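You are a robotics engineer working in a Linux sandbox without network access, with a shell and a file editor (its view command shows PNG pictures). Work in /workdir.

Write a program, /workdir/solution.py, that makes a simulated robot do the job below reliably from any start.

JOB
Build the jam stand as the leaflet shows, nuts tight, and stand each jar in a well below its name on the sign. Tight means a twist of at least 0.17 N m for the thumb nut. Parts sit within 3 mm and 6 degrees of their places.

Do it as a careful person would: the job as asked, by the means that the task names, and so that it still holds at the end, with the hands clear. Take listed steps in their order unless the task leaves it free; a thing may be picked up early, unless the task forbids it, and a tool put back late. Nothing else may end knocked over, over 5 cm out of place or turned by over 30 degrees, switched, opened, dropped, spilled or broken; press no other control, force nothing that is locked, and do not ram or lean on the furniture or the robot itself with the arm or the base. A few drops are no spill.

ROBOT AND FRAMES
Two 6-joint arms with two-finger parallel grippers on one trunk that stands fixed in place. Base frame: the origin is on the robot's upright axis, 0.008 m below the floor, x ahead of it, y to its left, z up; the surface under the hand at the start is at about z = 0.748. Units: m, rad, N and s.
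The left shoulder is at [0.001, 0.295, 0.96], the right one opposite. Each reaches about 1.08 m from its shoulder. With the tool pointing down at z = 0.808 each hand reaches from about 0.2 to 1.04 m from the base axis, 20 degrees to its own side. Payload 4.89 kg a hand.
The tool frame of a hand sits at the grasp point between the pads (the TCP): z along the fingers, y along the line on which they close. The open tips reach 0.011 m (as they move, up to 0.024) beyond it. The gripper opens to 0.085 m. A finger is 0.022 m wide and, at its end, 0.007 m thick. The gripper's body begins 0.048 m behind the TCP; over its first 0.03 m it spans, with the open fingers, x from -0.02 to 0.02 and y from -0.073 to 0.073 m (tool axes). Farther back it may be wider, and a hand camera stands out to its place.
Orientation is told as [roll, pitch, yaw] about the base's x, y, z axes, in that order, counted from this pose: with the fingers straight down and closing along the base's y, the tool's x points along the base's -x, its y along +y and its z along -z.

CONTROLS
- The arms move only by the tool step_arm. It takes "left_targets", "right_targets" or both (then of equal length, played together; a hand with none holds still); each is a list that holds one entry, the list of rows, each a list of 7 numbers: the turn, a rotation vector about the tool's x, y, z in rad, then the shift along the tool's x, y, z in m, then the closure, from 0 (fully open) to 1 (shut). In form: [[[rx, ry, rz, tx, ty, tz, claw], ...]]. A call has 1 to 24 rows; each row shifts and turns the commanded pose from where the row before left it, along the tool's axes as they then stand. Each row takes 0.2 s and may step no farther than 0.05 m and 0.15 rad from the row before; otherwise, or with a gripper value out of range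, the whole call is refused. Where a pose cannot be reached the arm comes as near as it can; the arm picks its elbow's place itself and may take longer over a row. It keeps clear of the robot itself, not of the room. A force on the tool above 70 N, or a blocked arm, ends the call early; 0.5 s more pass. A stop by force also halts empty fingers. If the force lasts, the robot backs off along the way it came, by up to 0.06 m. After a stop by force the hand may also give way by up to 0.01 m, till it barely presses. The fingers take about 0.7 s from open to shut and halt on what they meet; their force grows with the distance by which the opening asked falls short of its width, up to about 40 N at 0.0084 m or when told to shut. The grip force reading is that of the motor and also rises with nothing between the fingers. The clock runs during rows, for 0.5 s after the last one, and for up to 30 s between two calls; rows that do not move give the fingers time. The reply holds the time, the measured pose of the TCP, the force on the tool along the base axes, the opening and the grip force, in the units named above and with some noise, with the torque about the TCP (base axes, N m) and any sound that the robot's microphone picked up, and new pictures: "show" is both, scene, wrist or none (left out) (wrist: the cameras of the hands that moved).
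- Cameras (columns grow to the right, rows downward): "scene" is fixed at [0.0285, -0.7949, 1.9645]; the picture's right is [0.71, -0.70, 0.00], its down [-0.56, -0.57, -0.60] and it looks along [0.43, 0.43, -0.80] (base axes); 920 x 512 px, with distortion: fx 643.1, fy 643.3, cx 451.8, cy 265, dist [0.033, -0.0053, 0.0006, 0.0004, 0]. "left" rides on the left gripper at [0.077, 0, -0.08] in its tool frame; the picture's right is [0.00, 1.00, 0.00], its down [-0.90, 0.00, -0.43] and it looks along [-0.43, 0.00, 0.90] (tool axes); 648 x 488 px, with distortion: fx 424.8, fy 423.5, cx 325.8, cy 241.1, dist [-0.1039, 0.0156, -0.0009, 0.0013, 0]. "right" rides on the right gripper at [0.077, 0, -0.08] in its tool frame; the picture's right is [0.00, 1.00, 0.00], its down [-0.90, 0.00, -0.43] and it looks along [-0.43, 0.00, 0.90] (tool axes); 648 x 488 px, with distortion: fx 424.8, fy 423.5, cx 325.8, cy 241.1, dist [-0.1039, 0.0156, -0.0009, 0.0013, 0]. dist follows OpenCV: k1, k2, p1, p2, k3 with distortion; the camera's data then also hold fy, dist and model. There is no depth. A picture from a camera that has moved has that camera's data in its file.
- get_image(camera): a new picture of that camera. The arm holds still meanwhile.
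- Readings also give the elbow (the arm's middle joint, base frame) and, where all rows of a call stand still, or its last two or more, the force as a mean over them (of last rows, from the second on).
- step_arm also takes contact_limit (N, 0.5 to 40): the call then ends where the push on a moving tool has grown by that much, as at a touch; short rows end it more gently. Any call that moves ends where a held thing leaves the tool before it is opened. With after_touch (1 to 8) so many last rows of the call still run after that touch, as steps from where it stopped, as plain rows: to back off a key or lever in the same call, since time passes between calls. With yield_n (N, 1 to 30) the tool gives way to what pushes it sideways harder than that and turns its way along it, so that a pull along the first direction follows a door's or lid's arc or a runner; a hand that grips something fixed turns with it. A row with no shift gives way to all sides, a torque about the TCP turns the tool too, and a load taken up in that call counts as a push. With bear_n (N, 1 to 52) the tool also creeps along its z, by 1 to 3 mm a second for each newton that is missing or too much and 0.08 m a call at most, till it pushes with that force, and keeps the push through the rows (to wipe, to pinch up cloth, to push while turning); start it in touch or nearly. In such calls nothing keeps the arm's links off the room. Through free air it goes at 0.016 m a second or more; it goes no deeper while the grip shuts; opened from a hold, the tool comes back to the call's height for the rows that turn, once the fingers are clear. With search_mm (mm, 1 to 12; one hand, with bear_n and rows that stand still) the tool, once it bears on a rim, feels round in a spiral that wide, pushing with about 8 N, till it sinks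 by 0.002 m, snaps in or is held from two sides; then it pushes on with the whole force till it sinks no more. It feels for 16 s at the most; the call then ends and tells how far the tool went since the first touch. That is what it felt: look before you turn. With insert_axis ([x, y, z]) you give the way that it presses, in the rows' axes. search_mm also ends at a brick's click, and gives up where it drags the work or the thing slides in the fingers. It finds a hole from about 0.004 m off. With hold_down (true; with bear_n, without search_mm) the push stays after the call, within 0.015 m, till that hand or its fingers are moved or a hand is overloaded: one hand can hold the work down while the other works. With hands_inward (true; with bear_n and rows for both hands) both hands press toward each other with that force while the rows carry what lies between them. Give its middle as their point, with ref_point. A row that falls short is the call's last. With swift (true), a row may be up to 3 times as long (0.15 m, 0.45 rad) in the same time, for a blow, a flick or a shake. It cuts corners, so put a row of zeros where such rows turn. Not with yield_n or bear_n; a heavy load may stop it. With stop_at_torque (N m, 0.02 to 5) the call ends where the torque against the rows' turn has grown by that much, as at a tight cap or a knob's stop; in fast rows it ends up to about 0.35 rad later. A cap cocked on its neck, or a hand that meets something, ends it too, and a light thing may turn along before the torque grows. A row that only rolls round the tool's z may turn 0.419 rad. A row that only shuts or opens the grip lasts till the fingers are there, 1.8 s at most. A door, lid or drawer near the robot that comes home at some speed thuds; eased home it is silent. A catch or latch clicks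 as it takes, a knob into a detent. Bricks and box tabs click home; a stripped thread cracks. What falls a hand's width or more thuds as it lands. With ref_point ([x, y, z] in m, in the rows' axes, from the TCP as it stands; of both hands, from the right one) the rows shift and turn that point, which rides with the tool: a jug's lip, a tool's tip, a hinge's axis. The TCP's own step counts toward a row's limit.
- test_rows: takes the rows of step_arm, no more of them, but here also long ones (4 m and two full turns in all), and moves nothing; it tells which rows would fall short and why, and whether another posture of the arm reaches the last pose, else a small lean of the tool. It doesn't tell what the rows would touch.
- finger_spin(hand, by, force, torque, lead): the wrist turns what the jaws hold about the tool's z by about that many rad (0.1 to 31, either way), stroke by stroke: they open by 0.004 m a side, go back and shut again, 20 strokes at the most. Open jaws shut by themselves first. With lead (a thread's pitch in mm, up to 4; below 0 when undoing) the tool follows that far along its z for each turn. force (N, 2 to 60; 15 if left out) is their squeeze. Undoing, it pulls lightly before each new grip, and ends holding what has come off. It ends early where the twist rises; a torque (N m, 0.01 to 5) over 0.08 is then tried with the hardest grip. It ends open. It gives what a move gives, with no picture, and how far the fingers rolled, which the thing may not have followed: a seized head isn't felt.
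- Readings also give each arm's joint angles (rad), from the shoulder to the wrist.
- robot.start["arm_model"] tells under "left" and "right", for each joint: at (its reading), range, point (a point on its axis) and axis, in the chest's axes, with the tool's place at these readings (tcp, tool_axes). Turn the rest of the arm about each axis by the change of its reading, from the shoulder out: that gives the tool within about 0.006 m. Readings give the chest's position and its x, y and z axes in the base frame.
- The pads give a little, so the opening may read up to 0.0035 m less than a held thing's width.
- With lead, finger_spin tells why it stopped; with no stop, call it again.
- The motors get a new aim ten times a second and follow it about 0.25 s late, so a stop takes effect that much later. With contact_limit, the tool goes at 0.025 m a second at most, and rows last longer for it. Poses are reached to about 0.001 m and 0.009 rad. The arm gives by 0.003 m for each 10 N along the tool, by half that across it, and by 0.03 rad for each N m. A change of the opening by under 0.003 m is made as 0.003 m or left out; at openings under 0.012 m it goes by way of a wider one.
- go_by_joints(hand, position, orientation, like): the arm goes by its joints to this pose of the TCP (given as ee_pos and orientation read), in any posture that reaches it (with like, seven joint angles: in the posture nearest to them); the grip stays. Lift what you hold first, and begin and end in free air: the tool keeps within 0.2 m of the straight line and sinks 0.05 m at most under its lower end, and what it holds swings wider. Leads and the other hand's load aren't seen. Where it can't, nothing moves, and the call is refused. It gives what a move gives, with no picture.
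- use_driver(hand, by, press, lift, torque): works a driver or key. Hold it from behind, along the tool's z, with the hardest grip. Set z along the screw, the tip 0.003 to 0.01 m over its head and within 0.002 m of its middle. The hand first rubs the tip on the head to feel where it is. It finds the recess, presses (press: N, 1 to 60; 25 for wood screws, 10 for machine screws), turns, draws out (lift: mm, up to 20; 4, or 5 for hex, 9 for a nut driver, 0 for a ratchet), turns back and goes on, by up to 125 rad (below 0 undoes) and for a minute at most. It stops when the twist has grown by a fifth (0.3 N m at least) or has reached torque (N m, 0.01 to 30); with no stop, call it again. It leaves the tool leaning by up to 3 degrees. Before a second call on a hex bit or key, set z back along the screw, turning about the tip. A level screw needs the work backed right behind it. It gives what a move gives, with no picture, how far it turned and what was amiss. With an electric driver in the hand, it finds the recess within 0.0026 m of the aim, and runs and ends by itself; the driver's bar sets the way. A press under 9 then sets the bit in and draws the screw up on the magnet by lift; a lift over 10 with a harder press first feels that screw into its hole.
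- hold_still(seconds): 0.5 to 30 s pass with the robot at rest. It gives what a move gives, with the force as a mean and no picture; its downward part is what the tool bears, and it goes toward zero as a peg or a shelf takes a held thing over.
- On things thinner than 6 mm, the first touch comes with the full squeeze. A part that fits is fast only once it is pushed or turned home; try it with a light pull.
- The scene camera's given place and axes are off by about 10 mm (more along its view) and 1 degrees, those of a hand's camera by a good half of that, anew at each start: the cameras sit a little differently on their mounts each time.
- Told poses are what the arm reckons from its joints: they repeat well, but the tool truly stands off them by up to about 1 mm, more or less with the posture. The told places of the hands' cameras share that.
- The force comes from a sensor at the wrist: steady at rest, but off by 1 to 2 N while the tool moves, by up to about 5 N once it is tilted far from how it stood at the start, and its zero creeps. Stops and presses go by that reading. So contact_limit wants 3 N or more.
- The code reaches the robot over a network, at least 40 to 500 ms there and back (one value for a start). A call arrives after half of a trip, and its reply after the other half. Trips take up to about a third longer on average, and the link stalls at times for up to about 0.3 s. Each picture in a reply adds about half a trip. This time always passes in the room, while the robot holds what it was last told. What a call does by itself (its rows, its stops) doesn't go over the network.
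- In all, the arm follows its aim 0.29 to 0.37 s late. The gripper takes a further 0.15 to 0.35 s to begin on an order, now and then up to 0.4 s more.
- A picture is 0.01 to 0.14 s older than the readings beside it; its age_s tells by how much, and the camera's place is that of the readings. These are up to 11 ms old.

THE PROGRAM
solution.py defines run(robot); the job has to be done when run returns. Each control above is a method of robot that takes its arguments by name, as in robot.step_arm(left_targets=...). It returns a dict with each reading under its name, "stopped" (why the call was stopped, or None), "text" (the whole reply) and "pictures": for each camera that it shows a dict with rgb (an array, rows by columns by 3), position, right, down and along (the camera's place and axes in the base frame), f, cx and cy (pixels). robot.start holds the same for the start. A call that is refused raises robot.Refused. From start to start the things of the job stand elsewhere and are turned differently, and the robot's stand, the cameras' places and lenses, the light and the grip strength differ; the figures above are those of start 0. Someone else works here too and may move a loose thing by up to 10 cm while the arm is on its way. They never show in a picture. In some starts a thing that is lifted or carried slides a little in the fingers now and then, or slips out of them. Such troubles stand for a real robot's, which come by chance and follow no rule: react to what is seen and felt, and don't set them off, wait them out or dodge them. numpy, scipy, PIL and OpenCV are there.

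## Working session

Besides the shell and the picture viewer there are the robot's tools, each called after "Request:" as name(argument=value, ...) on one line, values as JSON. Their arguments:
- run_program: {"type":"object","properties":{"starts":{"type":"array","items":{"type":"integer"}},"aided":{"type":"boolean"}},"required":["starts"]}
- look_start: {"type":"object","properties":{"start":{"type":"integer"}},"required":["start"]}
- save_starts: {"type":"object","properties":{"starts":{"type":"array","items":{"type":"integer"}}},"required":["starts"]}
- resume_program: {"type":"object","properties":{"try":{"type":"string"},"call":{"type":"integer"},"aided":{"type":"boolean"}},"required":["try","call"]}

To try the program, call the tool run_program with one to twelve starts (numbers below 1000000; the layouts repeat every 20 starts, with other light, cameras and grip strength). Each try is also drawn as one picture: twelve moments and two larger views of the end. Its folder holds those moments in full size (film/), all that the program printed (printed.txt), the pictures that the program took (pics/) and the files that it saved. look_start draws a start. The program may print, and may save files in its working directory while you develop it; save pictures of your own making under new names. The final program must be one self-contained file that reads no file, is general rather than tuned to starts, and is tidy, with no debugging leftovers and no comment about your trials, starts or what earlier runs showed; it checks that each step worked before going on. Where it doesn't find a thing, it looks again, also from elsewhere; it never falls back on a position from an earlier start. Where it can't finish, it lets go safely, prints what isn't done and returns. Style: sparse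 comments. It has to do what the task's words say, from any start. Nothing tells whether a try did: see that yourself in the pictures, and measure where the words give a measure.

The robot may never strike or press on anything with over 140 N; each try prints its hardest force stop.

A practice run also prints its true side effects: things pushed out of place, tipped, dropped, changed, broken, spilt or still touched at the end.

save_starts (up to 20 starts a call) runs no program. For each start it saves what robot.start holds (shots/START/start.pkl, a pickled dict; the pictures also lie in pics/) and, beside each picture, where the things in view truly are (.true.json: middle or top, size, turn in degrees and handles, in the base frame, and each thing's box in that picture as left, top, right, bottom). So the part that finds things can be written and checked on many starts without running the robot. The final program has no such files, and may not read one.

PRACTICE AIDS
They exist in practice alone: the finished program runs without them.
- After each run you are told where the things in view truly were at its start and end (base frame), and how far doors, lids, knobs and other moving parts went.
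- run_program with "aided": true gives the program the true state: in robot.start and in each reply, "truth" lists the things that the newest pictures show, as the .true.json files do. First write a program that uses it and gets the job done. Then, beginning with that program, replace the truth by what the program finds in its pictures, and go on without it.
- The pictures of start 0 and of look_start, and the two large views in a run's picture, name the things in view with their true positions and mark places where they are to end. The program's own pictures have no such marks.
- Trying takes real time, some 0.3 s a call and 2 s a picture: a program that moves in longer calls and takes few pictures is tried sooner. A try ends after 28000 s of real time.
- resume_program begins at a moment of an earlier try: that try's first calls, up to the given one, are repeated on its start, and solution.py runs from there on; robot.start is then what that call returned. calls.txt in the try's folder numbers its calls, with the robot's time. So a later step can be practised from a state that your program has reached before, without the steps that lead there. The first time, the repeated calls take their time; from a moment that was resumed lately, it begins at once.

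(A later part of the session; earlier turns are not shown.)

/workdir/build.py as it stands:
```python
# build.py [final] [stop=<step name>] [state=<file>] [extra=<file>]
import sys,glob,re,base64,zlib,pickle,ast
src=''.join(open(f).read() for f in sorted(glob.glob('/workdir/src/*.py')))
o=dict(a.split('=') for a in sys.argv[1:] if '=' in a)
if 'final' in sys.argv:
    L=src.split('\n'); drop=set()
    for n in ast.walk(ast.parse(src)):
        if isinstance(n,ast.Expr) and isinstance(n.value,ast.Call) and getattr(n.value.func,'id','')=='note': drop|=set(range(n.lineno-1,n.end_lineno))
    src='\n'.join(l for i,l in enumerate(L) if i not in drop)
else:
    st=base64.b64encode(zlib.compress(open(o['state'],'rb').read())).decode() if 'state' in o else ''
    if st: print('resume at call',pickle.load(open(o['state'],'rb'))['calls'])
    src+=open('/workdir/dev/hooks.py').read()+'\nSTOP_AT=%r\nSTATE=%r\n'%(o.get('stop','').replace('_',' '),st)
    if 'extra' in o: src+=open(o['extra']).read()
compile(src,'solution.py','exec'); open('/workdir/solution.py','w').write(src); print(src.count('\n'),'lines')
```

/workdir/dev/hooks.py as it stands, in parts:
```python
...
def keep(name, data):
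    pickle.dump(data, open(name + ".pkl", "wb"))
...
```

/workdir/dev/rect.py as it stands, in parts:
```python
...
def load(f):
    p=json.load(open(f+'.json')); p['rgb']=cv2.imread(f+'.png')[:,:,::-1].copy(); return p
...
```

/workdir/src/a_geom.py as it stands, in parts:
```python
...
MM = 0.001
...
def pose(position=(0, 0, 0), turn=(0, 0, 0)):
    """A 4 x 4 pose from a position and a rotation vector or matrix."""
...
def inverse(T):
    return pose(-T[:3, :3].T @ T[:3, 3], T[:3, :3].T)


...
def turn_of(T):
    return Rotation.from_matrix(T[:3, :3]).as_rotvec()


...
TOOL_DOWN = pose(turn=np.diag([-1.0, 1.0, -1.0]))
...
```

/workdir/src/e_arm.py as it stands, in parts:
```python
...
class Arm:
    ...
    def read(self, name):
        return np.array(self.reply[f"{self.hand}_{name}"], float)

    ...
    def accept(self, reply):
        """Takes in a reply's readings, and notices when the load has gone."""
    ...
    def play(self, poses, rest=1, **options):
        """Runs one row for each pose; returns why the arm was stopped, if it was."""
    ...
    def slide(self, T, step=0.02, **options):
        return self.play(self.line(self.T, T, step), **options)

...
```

```bash
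cd /workdir && ls runs/009_start0 runs/009_start0/pics | tr '\n' ' ' | sed 's/[0-9_a-z]*.json//g'; cd runs/009_start0; python - <<'E'
import cv2,glob,numpy as np
ims=[cv2.imread(f) for f in sorted(glob.glob('v*.jpg'))]
cv2.imwrite('/tmp/m.png',cv2.resize(np.vstack(ims[1:4]),None,fx=0.66,fy=0.66,interpolation=cv2.INTER_AREA))
E
```

```text
runs/009_start0: calls.txt film film.png log.txt pics printed.txt solution.py state_left_cheek.pkl state_lower_left_nut.pkl state_lower_right_nut.pkl state_lower_shelf.pkl state_rail.pkl state_right_cheek.pkl survey.pkl trace.txt v0060_cheek.jpg v0083_cheek.jpg v0112_rail.jpg v0142_shelf.jpg v0168_nut.jpg  runs/009_start0/pics:  000_left.png  000_right.png  000_scene.png  004_left.png  006_left.png  009_left.png  011_left.png  014_left.png  016_left.png  020_right.png  023_right.png  026_right.png  028_right.png  031_right.png  033_right.png  036_right.png  038_right.png  041_right.png  043_right.png  048_left.png  050_left.png  053_left.png  055_left.png  060_right.png  064_right.png  074_left.png  077_left.png  078_right.png  086_right.png  087_left.png  092_right.png  102_left.png  104_left.png  105_right.png  120_right.png  121_left.png  126_left.png  135_right.png  138_right.png  139_left.png  154_left.png  155_right.png  160_left.png  169_right.png  171_right.png  172_left.png  188_left.png  189_right.png  195_right.png  201_right.png  210_right.png 
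```

View /tmp/m.png

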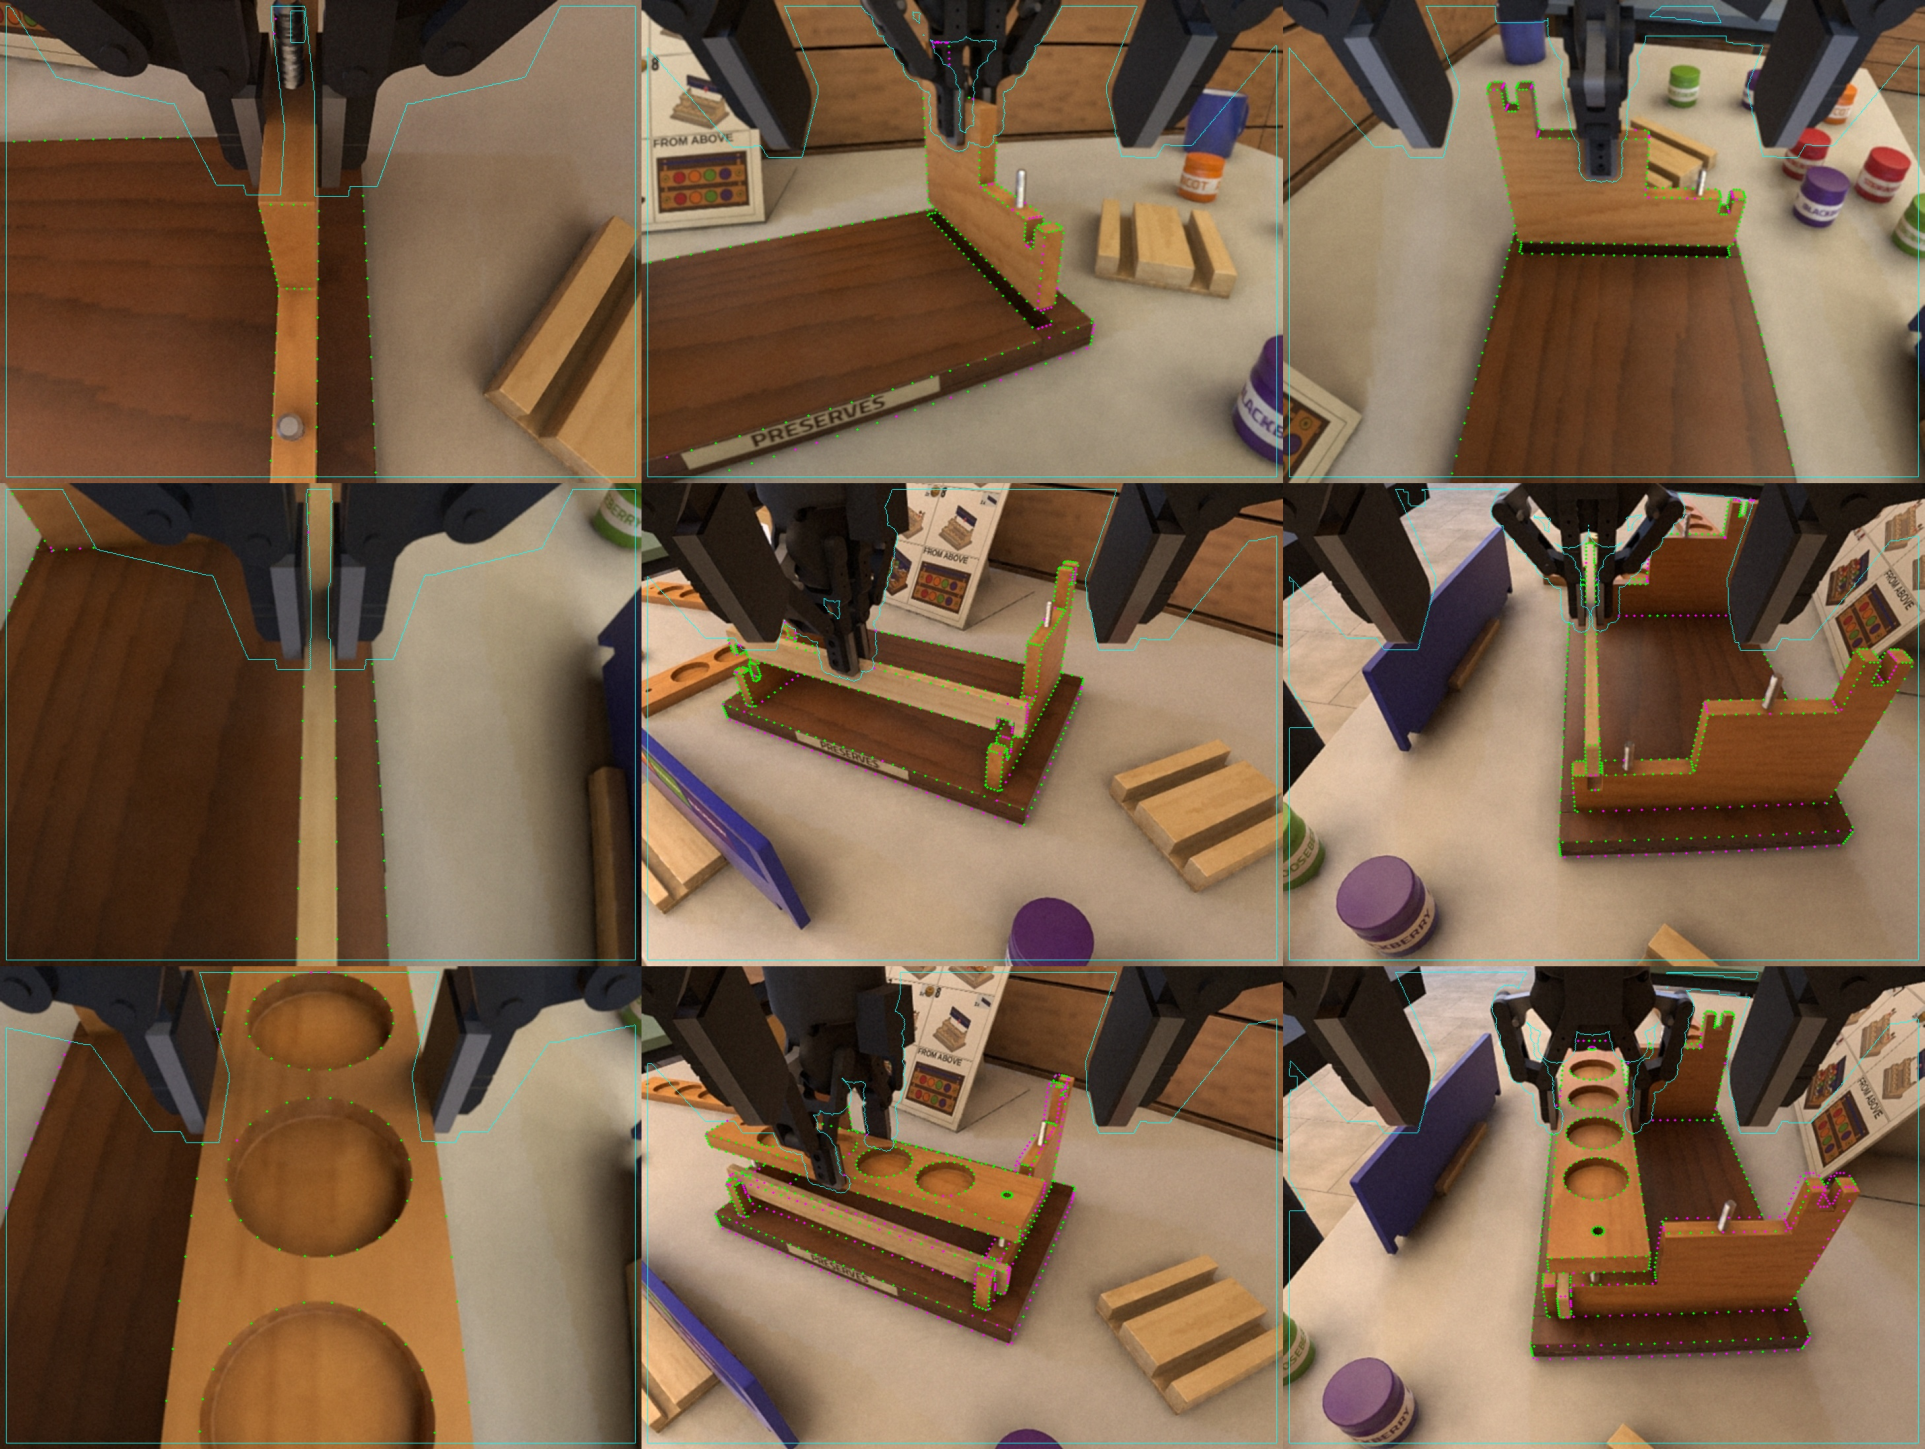

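```bash
cd /workdir && cat > /tmp/x1.py <<'E'

def run(robot):
    a=Arm(robot,'left'); rng=np.random.default_rng(1); out=[]
    a.slide(pose((0.7,0.3,0.95),(0,0,0.5))@TOOL_DOWN,0.04); a.play([],rest=3)
    def rec(tag,d): out.append((tag,d,a.read('ee_pos'),a.read('orientation'),a.read('joint angles'),a.reply['time']))
    def row(tag,d,**kw):
        a.accept(robot.step_arm(left_targets=[[[*map(float,d),0],[0]*7]],**kw)); rec(tag,d)
    rec('0',np.zeros(6))
    for i in range(40): row('t',np.r_[0,0,0,rng.uniform(-1,1,3)*(0.004 if i<20 else 0.012)])
    for i in range(15): row('s',np.r_[0,0,0,rng.uniform(-1,1,3)*0.008],swift=True)
    for i in range(25): row('r',np.r_[rng.uniform(-1,1,3)*0.06,0,0,0])
    for i in range(12):
        p=np.array([0.7,0.3,0.95])+rng.uniform(-1,1,3)*0.001; o=np.array([0,0,0.5])+rng.uniform(-1,1,3)*0.008
        try: a.accept(robot.go_by_joints(hand='left',position=p.tolist(),orientation=o.tolist())); rec('j',np.r_[o,p])
        except robot.Refused as e: print(e)
    keep('q',out)
E
python build.py extra=/tmp/x1.py
```

```text
1438 lines
```

Request:
run_program(starts=[1])

```text
start 1: the program ran to its end; ended at 127 s after 94 calls; force stops 0; side effects: none; picture: runs/010_start1/film.png
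truly, at the start (base frame, m): stand plinth middle [0.822, -0.193, 0.76], turned -105.0 degrees; stepped cheek middle [0.792, -0.49, 0.822], turned -84.0 degrees; stepped cheek middle [0.786, -0.437, 0.822], turned -84.0 degrees; cross rail middle [0.597, -0.135, 0.768], turned -108.0 degrees; jam sign middle [0.635, -0.147, 0.797], turned -108.0 degrees; jar shelf middle [0.794, 0.058, 0.757], turned -8.0 degrees; jar shelf middle [0.806, 0.143, 0.757], turned -6.0 degrees; gooseberry jar middle [0.564, -0.405, 0.774], turned -100.0 degrees; apricot jar middle [0.575, -0.615, 0.774], turned 117.0 degrees; strawberry jar middle [0.554, -0.533, 0.774], turned 30.0 degrees; blackberry jar middle [0.638, -0.339, 0.774], turned -10.0 degrees; blackberry jar middle [0.644, -0.452, 0.774], turned -79.0 degrees; strawberry jar middle [0.734, -0.695, 0.774], turned 51.0 degrees; apricot jar middle [0.732, -0.608, 0.774], turned -6.0 degrees; gooseberry jar middle [0.967, -0.585, 0.774], turned 41.0 degrees; thumb nut middle [0.607, 0.082, 0.758], turned -130.0 degrees
truly, at the end (base frame, m): stand plinth middle [0.822, -0.193, 0.76], turned -105.0 degrees; stepped cheek middle [0.792, -0.49, 0.822], turned -84.0 degrees; stepped cheek middle [0.786, -0.437, 0.822], turned -84.0 degrees; cross rail middle [0.597, -0.135, 0.768], turned -108.0 degrees; jam sign middle [0.635, -0.147, 0.797], turned -108.0 degrees; jar shelf middle [0.794, 0.058, 0.757], turned -8.0 degrees; jar shelf middle [0.806, 0.143, 0.757], turned -6.0 degrees; gooseberry jar middle [0.564, -0.405, 0.774], turned -100.0 degrees; apricot jar middle [0.575, -0.615, 0.774], turned 117.0 degrees; strawberry jar middle [0.554, -0.533, 0.774], turned 30.0 degrees; blackberry jar middle [0.638, -0.339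, 0.774], turned -10.0 degrees; blackberry jar middle [0.644, -0.452, 0.774], turned -79.0 degrees; strawberry jar middle [0.734, -0.695, 0.774], turned 51.0 degrees; apricot jar middle [0.732, -0.608, 0.774], turned -6.0 degrees; gooseberry jar middle [0.967, -0.585, 0.774], turned 41.0 degrees; thumb nut middle [0.607, 0.082, 0.758], turned -130.0 degrees
```

```bash
cd /workdir && cat > dev/t5.py <<'E'
exec(open('dev/common.py').read())
q=pickle.load(open(glob.glob('runs/010*')[0]+'/q.pkl','rb'))
P=lambda r:pose(r[2],Rotation.from_euler('xyz',r[3]).as_matrix())@TOOL_DOWN
C=P(q[0]); np.set_printoptions(precision=1)
for p,r in zip(q,q[1:]):
    D=inverse(P(p))@P(r)
    if r[0]=='j': print('j',(r[2]-r[1][3:])/MM,(r[3]-r[1][:3])/MM,round(r[5]-p[5],1)); continue
    C=C@pose(r[1][3:],r[1][:3]); E=inverse(C)@P(r)
    if r[0]=='r': print('r',r[1][:3]/MM,turn_of(D)/MM,turn_of(E)/MM)
    else: print(r[0],r[1][3:]/MM,D[:3,3]/MM,E[:3,3]/MM)
E
python dev/t5.py
```

```text
t [ 0.1  3.6 -2.8] [ 0.3  3.5 -2.7] [ 0.2 -0.2  0.1]
t [ 3.6 -1.5 -0.6] [ 3.7 -1.8 -0.7] [ 0.3 -0.5  0. ]
t [ 2.6 -0.7  0.4] [ 2.6 -0.3  0.2] [ 0.3 -0.  -0.2]
t [-3.8  2.   0.3] [-3.8  1.6  1. ] [ 0.2 -0.5  0.5]
t [-1.4  2.3 -1.6] [-1.8  2.3 -2.2] [-0.2 -0.5 -0.1]
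t [-0.4 -2.9 -0.8] [-0.4 -2.8 -0.9] [-0.2 -0.4 -0.2]
t [-2.4 -1.9  2. ] [-2.  -1.7  1.9] [ 0.2 -0.2 -0.3]
t [-1.8 -0.1  3.8] [-2.5  0.6  4.3] [-0.6  0.5  0.2]
t [3.7 1.8 0.3] [ 4.2  1.1 -0. ] [-0.1 -0.1 -0.2]
t [-1.8 -2.7  3.8] [-1.5 -2.9  4.2] [ 0.2 -0.3  0.3]
t [ 0.1 -3.1  1. ] [-0.6 -3.1  0.9] [-0.5 -0.3  0.2]
t [2.2 0.9 3.3] [2.3 0.7 2.7] [-0.4 -0.5 -0.5]
t [-3.7  0.2 -0.3] [-3.   0.6 -0.1] [ 0.3 -0.  -0.2]
t [-3.5  1.1  2.8] [-3.9  0.5  3.1] [-0.1 -0.7  0.1]
t [ 0.7 -1.9  2.7] [ 0.6 -1.3  2.7] [-0.2 -0.   0. ]
t [0.1 0.1 2. ] [0.1 0.2 2.1] [-0.2  0.1  0.1]
t [-2.8  2.6  1.5] [-2.6  2.5  0.9] [ 0.  -0.  -0.4]
t [ 2.3 -2.5  2.4] [ 2.6 -2.7  2.9] [ 0.4 -0.2  0. ]
t [-2.5 -3.3  2.8] [-2.5 -3.1  2.9] [0.3 0.  0.1]
t [ 2.9  3.  -0.2] [ 2.3  2.7 -0.1] [-0.3 -0.3  0.2]
t [ -5.4 -11.8   3.5] [ -5.  -11.6   3.1] [ 0.1 -0.1 -0.1]
t [ 5.3  8.1 -5.2] [ 5.6  8.  -5.2] [ 0.5 -0.1 -0.1]
t [-6.8  3.3  7.3] [-7.4  3.5  7.8] [-0.1 -0.   0.4]
t [11.1 -8.4 -0.4] [11.6 -8.4 -0.6] [0.4 0.  0.2]
t [ 9.5 -1.9  2.1] [ 9.  -1.3  1.8] [-0.1  0.5 -0.2]
t [-11.4   4.2  10.1] [-10.8   3.9  10.1] [ 0.5  0.3 -0.1]
t [7.8 9.3 3.8] [7.5 8.7 3.9] [ 0.2 -0.3 -0.1]
t [-6.1  6.4 -6.9] [-5.9  6.7 -7. ] [ 0.4 -0.  -0.2]
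t [  8.  -10.5   7.8] [  7.8 -10.3   8.1] [0.2 0.1 0.1]
t [-8.1 -3.  -4.4] [-8.  -2.8 -4.3] [0.3 0.3 0.2]
t [ 4.6 -7.7 -2.5] [ 3.9 -7.9 -3. ] [-0.4  0.2 -0.3]
t [-11.9  -5.7  -1.9] [-11.5  -5.4  -1. ] [-0.   0.4  0.6]
t [-9.5  3.2 -2.9] [-9.4  2.2 -3.7] [-0.  -0.6 -0.2]
t [ 5.4  3.7 -1.7] [ 5.6  4.3 -1.5] [ 0.2  0.1 -0. ]
t [8.8 3.2 7.4] [8.3 3.1 7.2] [-0.4 -0.  -0.3]
t [-3.8  1.  -7.3] [-3.5  1.1 -7.4] [-0.1  0.1 -0.4]
t [11.9 -6.2 -5.8] [11.8 -5.9 -5.4] [-0.2  0.3 -0. ]
t [-10.2  -5.8   6.3] [-9.8 -6.   6.5] [0.2 0.1 0.2]
t [ 4.7 -8.9 -3. ] [ 4.5 -8.8 -3.6] [-0.   0.2 -0.4]
t [-1.9  4.  -1.1] [-1.8  3.6 -0.9] [ 0.  -0.2 -0.3]
s [1.4 5.4 3.6] [1.  5.7 3.7] [-0.4  0.1 -0.2]
s [-2.2 -0.8 -2.1] [-2.1 -0.7 -2. ] [-0.3  0.2 -0.1]
s [-6.2 -4.7 -3.5] [-5.8 -5.  -3.9] [ 0.1 -0.1 -0.5]
s [-3.  -3.   1.2] [-3.5 -3.   1.5] [-0.4 -0.1 -0.2]
s [7.5 4.4 4.7] [7.4 4.5 5.2] [-0.6 -0.   0.3]
s [4.1 1.6 6.7] [4.8 1.4 6.1] [ 0.1 -0.2 -0.3]
s [ 3.   0.  -6.8] [ 2.4  0.2 -6.3] [-0.5 -0.   0.2]
s [-0.2 -4.6 -5.9] [ 0.2 -4.2 -6.2] [-0.1  0.4 -0.1]
s [ 0.1  4.6 -3.3] [-0.4  4.4 -3. ] [-0.5  0.2  0.1]
s [ 4.3  0.4 -5.6] [ 4.9  0.3 -5.9] [ 0.   0.  -0.2]
s [ 7.4 -1.6 -3.3] [ 6.9 -1.2 -3.2] [-0.5  0.4 -0.1]
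s [ 5.6 -6.   3.7] [ 6.4 -6.3  3.5] [ 0.4  0.1 -0.3]
s [-5.  -1.7 -4.3] [-5.8 -1.3 -4.1] [-0.4  0.6 -0.1]
s [ 5.5 -1.8  7.6] [ 6.  -1.8  7.2] [ 0.1  0.6 -0.5]
s [2.  3.1 0.3] [1.3 2.6 0.7] [-0.5  0.  -0.2]
r [-22.9 -12.5  52.9] [-26.6 -10.6  55.9] [-3.6  2.   3. ]
r [-35.9  58.6  31. ] [-33.4  55.8  29.3] [-1.3 -0.8  1.2]
r [-16.8  17.  -14.3] [-16.4  15.7 -10. ] [-0.9 -2.2  5.5]
r [-14.2   0.5 -58. ] [-13.6   7.7 -55.4] [-0.4  4.9  8.1]
r [ -0.8  56.6 -25.7] [ -4.3  53.8 -36.9] [-4.1  2.  -3.2]
r [ 29.8  -6.9 -34.9] [ 34.9  -2.8 -26.2] [0.8 6.  5.4]
r [ 48.6 -58.  -23.6] [ 43.7 -63.9 -26. ] [-3.9  0.3  3. ]
r [ 59.9 -28.5  41.9] [ 64.8 -24.7  40.2] [1.2 4.3 1.2]
r [12.7 36.7 15.6] [13.3 34.9 18.4] [1.7 2.5 3.9]
r [-16.5  31.3 -56.8] [-20.2  27.6 -57.1] [-2.2 -1.2  3.6]
r [ -6.4 -15.4  -2.8] [-2.  -9.   0.3] [2.3 5.1 6.7]
r [-44.7 -33.3   7.4] [-47.4 -38.    7.2] [-0.2  0.1  6.5]
r [-13.5  35.   12.6] [-14.4  37.8   8. ] [-1.2  2.9  1.8]
r [43.4 27.9 12.2] [43.  25.9 12.2] [-1.6  1.   1.7]
r [-25.5  33.9 -29.8] [-23.6  32.1 -29.7] [ 0.3 -0.9  1.8]
r [-51.   55.5   4.8] [-54.3  57.9   4.5] [-3.2  1.3  1.4]
r [32.9  3.5 13.4] [36.   4.2 15.9] [-0.1  2.1  3.9]
r [-55.9 -37.6  21. ] [-61.8 -38.2  19.4] [-5.8  1.3  2.6]
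r [  8.5 -41.   54.2] [ 12.8 -44.5  56.1] [-1.3 -2.   4.6]
r [-41.5   1.2 -42.7] [-41.1   1.8 -41.7] [-0.9 -1.7  5.5]
r [ 26.1 -26.8 -43.9] [ 24.8 -21.  -49.2] [-2.2  4.2  0.2]
r [-54.5 -39.  -37. ] [-52.1 -41.3 -33.2] [0.1 1.7 4.2]
r [ 4.4 -5.9 54.9] [-2.5 -8.2 55.3] [-6.7 -0.5  4.7]
r [54.5 35.6 20.6] [58.4 34.6 14.2] [-2.9 -1.3 -1.8]
r [ 41.4  52.7 -57.3] [ 42.9  54.8 -52. ] [-1.5  0.7  3.4]
j [-0.3 -0.3  0.1] [-5.6  3.8  0.8] 1.4
j [ 0.   0.8 -0.3] [ 2.6  0.3 -3.5] 1.1
j [ 0.2 -0.2 -0. ] [-3.2 -2.3 -1.3] 1.1
j [ 0.1 -0.1  0.5] [-1.2 -6.1 -0.3] 1.2
j [0.2 0.3 0. ] [ 2.6 -1.1  3.6] 1.2
j [-0.1 -0.4 -0.2] [-4.   3.3 -2.3] 1.2
j [-0.1  0.5  0.1] [ 1.2  0.5 -2.5] 1.1
j [-0.3 -0.4  0.4] [-1.9 -4.6 -0.6] 1.2
j [-0.2 -0.3 -0. ] [ 4.6 -2.  -1.4] 1.2
j [ 0.   0.4 -0.4] [ 0.9 -0.   3.3] 1.1
j [0.  0.4 0.5] [ 4.   1.2 -4.2] 1.2
j [ 0.1  0.4 -0.1] [ 2.1  1.8 -4. ] 1.1
```

```bash
cd /workdir && ls -la . src dev runs | head -100 && wc -l src/*.py && cat build.py dev/hooks.py
```

```text
.:
total 108
drwxr-xr-x  8 agent agent  4096 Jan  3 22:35 .
drwxr-xr-x 22 root  root   4096 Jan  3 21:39 ..
-rw-r--r--  1 agent agent  1012 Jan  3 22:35 build.py
drwxr-xr-x  2 agent agent  4096 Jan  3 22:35 dev
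drwxr-xr-x  2 agent agent  4096 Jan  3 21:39 pics
drwxr-xr-x 25 agent agent  4096 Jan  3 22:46 runs
drwxr-xr-x 22 agent agent  4096 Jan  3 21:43 shots
-rw-r--r--  1 agent agent 70953 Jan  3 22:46 solution.py
drwxr-xr-x  2 agent agent  4096 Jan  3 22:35 src
drwxr-xr-x  3 agent agent  4096 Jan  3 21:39 start0

dev:
total 72
drwxr-xr-x 2 agent agent 4096 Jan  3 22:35 .
drwxr-xr-x 8 agent agent 4096 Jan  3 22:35 ..
-rw-r--r-- 1 agent agent 1783 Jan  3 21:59 bot1.py
-rw-r--r-- 1 agent agent 2858 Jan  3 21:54 collect.py
-rw-r--r-- 1 agent agent 2188 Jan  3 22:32 common.py
-rw-r--r-- 1 agent agent 3751 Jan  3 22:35 hooks.py
-rw-r--r-- 1 agent agent 2140 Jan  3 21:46 lib0.py
-rw-r--r-- 1 agent agent  804 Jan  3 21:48 mont.py
-rw-r--r-- 1 agent agent 1471 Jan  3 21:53 rect.py
-rw-r--r-- 1 agent agent 1568 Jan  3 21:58 t1.py
-rw-r--r-- 1 agent agent  677 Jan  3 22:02 t2.py
-rw-r--r-- 1 agent agent 3190 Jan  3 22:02 t3.py
-rw-r--r-- 1 agent agent 2075 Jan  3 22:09 t4.py
-rw-r--r-- 1 agent agent  538 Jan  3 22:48 t5.py
-rw-r--r-- 1 agent agent 1697 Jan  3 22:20 t6.py
-rw-r--r-- 1 agent agent 1185 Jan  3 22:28 t7.py
-rw-r--r-- 1 agent agent 1494 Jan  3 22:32 t8.py
-rw-r--r-- 1 agent agent 1718 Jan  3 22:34 t9.py

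runs:
total 100
drwxr-xr-x 25 agent agent 4096 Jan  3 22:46 .
drwxr-xr-x  8 agent agent 4096 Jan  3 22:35 ..
drwxr-xr-x  3 agent agent 4096 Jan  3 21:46 002_start4
drwxr-xr-x  4 agent agent 4096 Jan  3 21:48 003_start0
drwxr-xr-x  4 agent agent 4096 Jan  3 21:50 004_start0
drwxr-xr-x  4 agent agent 4096 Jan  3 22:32 005_start0
drwxr-xr-x  4 agent agent 4096 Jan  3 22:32 005_start2
drwxr-xr-x  4 agent agent 4096 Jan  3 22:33 005_start4
drwxr-xr-x  4 agent agent 4096 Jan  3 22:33 005_start6
drwxr-xr-x  4 agent agent 4096 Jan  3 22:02 006_start4
drwxr-xr-x  4 agent agent 4096 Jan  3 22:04 007_start1
drwxr-xr-x  4 agent agent 4096 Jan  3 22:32 008_start1
drwxr-xr-x  4 agent agent 4096 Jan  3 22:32 008_start10
drwxr-xr-x  4 agent agent 4096 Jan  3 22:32 008_start13
drwxr-xr-x  4 agent agent 4096 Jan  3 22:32 008_start14
drwxr-xr-x  4 agent agent 4096 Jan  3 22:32 008_start17
drwxr-xr-x  4 agent agent 4096 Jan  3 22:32 008_start19
drwxr-xr-x  4 agent agent 4096 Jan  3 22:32 008_start22
drwxr-xr-x  4 agent agent 4096 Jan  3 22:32 008_start24
drwxr-xr-x  4 agent agent 4096 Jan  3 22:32 008_start26
drwxr-xr-x  4 agent agent 4096 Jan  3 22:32 008_start9
drwxr-xr-x  4 agent agent 4096 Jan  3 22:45 009_start0
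drwxr-xr-x  4 agent agent 4096 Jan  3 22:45 009_start13
drwxr-xr-x  4 agent agent 4096 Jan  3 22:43 009_start3
drwxr-xr-x  4 agent agent 4096 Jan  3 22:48 010_start1

src:
total 92
drwxr-xr-x 2 agent agent  4096 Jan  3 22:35 .
drwxr-xr-x 8 agent agent  4096 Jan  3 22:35 ..
-rw-r--r-- 1 agent agent  2026 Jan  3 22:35 a_geom.py
-rw-r--r-- 1 agent agent  8432 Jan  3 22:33 b_shapes.py
-rw-r--r-- 1 agent agent  4741 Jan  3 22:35 bb_body.py
-rw-r--r-- 1 agent agent 14802 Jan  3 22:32 c_vision.py
-rw-r--r-- 1 agent agent  9982 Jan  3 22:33 d_find.py
-rw-r--r-- 1 agent agent  3015 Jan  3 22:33 e_arm.py
-rw-r--r-- 1 agent agent  7896 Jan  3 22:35 f_room.py
-rw-r--r-- 1 agent agent  5323 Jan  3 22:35 g_plan.py
-rw-r--r-- 1 agent agent  9985 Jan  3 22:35 h_job.py
   82 src/a_geom.py
  174 src/b_shapes.py
   92 src/bb_body.py
  291 src/c_vision.py
  199 src/d_find.py
   72 src/e_arm.py
  154 src/f_room.py
   97 src/g_plan.py
  191 src/h_job.py
 1352 total
# build.py [final] [stop=<step name>] [state=<file>] [extra=<file>]
import sys,glob,re,base64,zlib,pickle,ast
src=''.join(open(f).read() for f in sorted(glob.glob('/workdir/src/*.py')))
o=dict(a.split('=') for a in sys.argv[1:] if '=' in a)
if 'final' in sys.argv:
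    L=src.split('\n'); drop=set()
    for n in ast.walk(ast.parse(src)):
        if isinstance(n,ast.Expr) and isinstance(n.value,ast.Call) and getattr(n.value.func,'id','')=='note': drop|=set(range(n.lineno-1,n.end_lineno))
    src='\n'.join(l for i,l in enumerate(L) if i not in drop)
else:
    st=base64.b64encode(zlib.compress(open(o['state'],'rb').read())).decode() if 'state' in o else ''
    if st: print('resume at call',pickle.load(open(o['state'],'rb'))['calls'])
    src+=open('/workdir/dev/hooks.py').read()+'\nSTOP_AT=%r\nSTATE=%r\n'%(o.get('stop','').replace('_',' '),st)
    if 'extra' in o: src+=open(o['extra']).read()
compile(src,'solution.py','exec'); open('/workdir/solution.py','w').write(src); print(src.count('\n'),'lines')


# ================= development hooks
import pickle, base64, zlib, traceback, time as _time, re as _re
np.set_printoptions(suppress=True, linewidth=250, precision=2)
_log = []
_calls = [0]
def note(*a):
    if a == (None,): return
    with open("log.txt", "a") as f: print(*[round(float(x), 4) if isinstance(x, (float, np.floating)) else x for x in a], file=f)
def keep(name, data):
    pickle.dump(data, open(name + ".pkl", "wb"))
def sounds(reply):
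    return " | ".join(l for l in reply["text"].splitlines() if not _re.match(r"(time|left_|right_|chest)", l))
def show(name, views, parts, scene):
    ims = []
    for view in views:
        im = cv2.resize(view.rgb[:, :, ::-1], None, fx=1.5, fy=1.5, interpolation=cv2.INTER_CUBIC); sc = 1.5
        cs, _ = cv2.findContours(cv2.resize(view.free, None, fx=sc, fy=sc), cv2.RETR_LIST, cv2.CHAIN_APPROX_NONE); cv2.drawContours(im, cs, -1, (255, 255, 0), 1)
        for e in read_edges(parts, [view], scene, 0):
            miss, clear = e.match(1.5)
            for p, m, c in zip(e.at, miss, clear):
                cv2.circle(im, tuple(((p + 0.5) * sc * 16 - 8).round().astype(int).tolist()), 20, (0, 255, 0) if abs(m) < 1 and c > 0.25 else (255, 0, 255), -1, cv2.LINE_AA, 4)
        ims.append(im[::-1, ::-1])
    cv2.imwrite("v%04d_%s.jpg" % (_calls[0], name), np.hstack(ims))
class _Stop(BaseException): pass
def checkpoint(job, name):
    r = job.room
    if name in r.stand: return
    ser = lambda p: (p.kind, p.T)
    state = dict(calls=_calls[0], table=r.table, floor=r.floor, clutter=r.clutter.data.astype("f2"), stand={k: ser(p) for k, p in r.stand.items()}, loose=[ser(p) for p in r.loose],
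                 racks=[ser(p) for p in r.racks], jams=job.jams, arms=[(vars(a.camera), a.claw, {k: v for k, v in a.reply.items() if k not in ("pictures", "arm_model", "truth")}) for a in r.arms])
    keep("state_" + name.replace(" ", "_"), state)
    if name == STOP_AT: raise _Stop()
    return "-- %s call %d cpu %.0f" % (name, _calls[0], _time.process_time())
class _Robot:
    def __init__(self, robot): self._r = robot; self.start = robot.start; self.Refused = robot.Refused
    def __getattr__(self, name):
        f = getattr(self._r, name)
        def call(**kw):
            _calls[0] += 1
            r = f(**kw)
            if name != "get_image":
                h = kw.get("hand") or ("left" if "left_targets" in kw else "right")
                with open("trace.txt", "a") as t:
                    print(_calls[0], name, h, r.get("time"), {k: (len(v[0]) if "targets" in k else v) for k, v in kw.items()}, *[r.get(h + "_" + k) for k in ("ee_pos", "orientation", "contact_force", "moment", "opening")], sounds(r), file=t)
            return r
        return call
_run = run
def run(robot):
    robot = _Robot(robot)
    if STATE:
        state = pickle.loads(zlib.decompress(base64.b64decode(STATE)))
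        _calls[0] = state["calls"]
        fake = dict(position=np.zeros(3), right=np.eye(3)[0], down=np.eye(3)[1], along=np.eye(3)[2])
        robot.start = dict(state["arms"][0][2], pictures=dict(left=fake, right=fake))
        def prepare(job):
            r = job.room
            r.table, r.floor, r.clutter, job.jams = state["table"], state["floor"], KDTree(state["clutter"].astype(float)), state["jams"]
            r.stand = {k: Part(*p) for k, p in state["stand"].items()}; r.loose = [Part(*p) for p in state["loose"]]; r.racks = [Part(*p) for p in state["racks"]]
            for a, (cam, claw, reply) in zip(r.arms, state["arms"]): vars(a.camera).update(cam); a.claw = claw; a.reply = reply
        Job.prepare = prepare
    try:
        _run(robot)
    except _Stop: pass
    except Exception:
        note(traceback.format_exc()); print(traceback.format_exc()[-300:])
```

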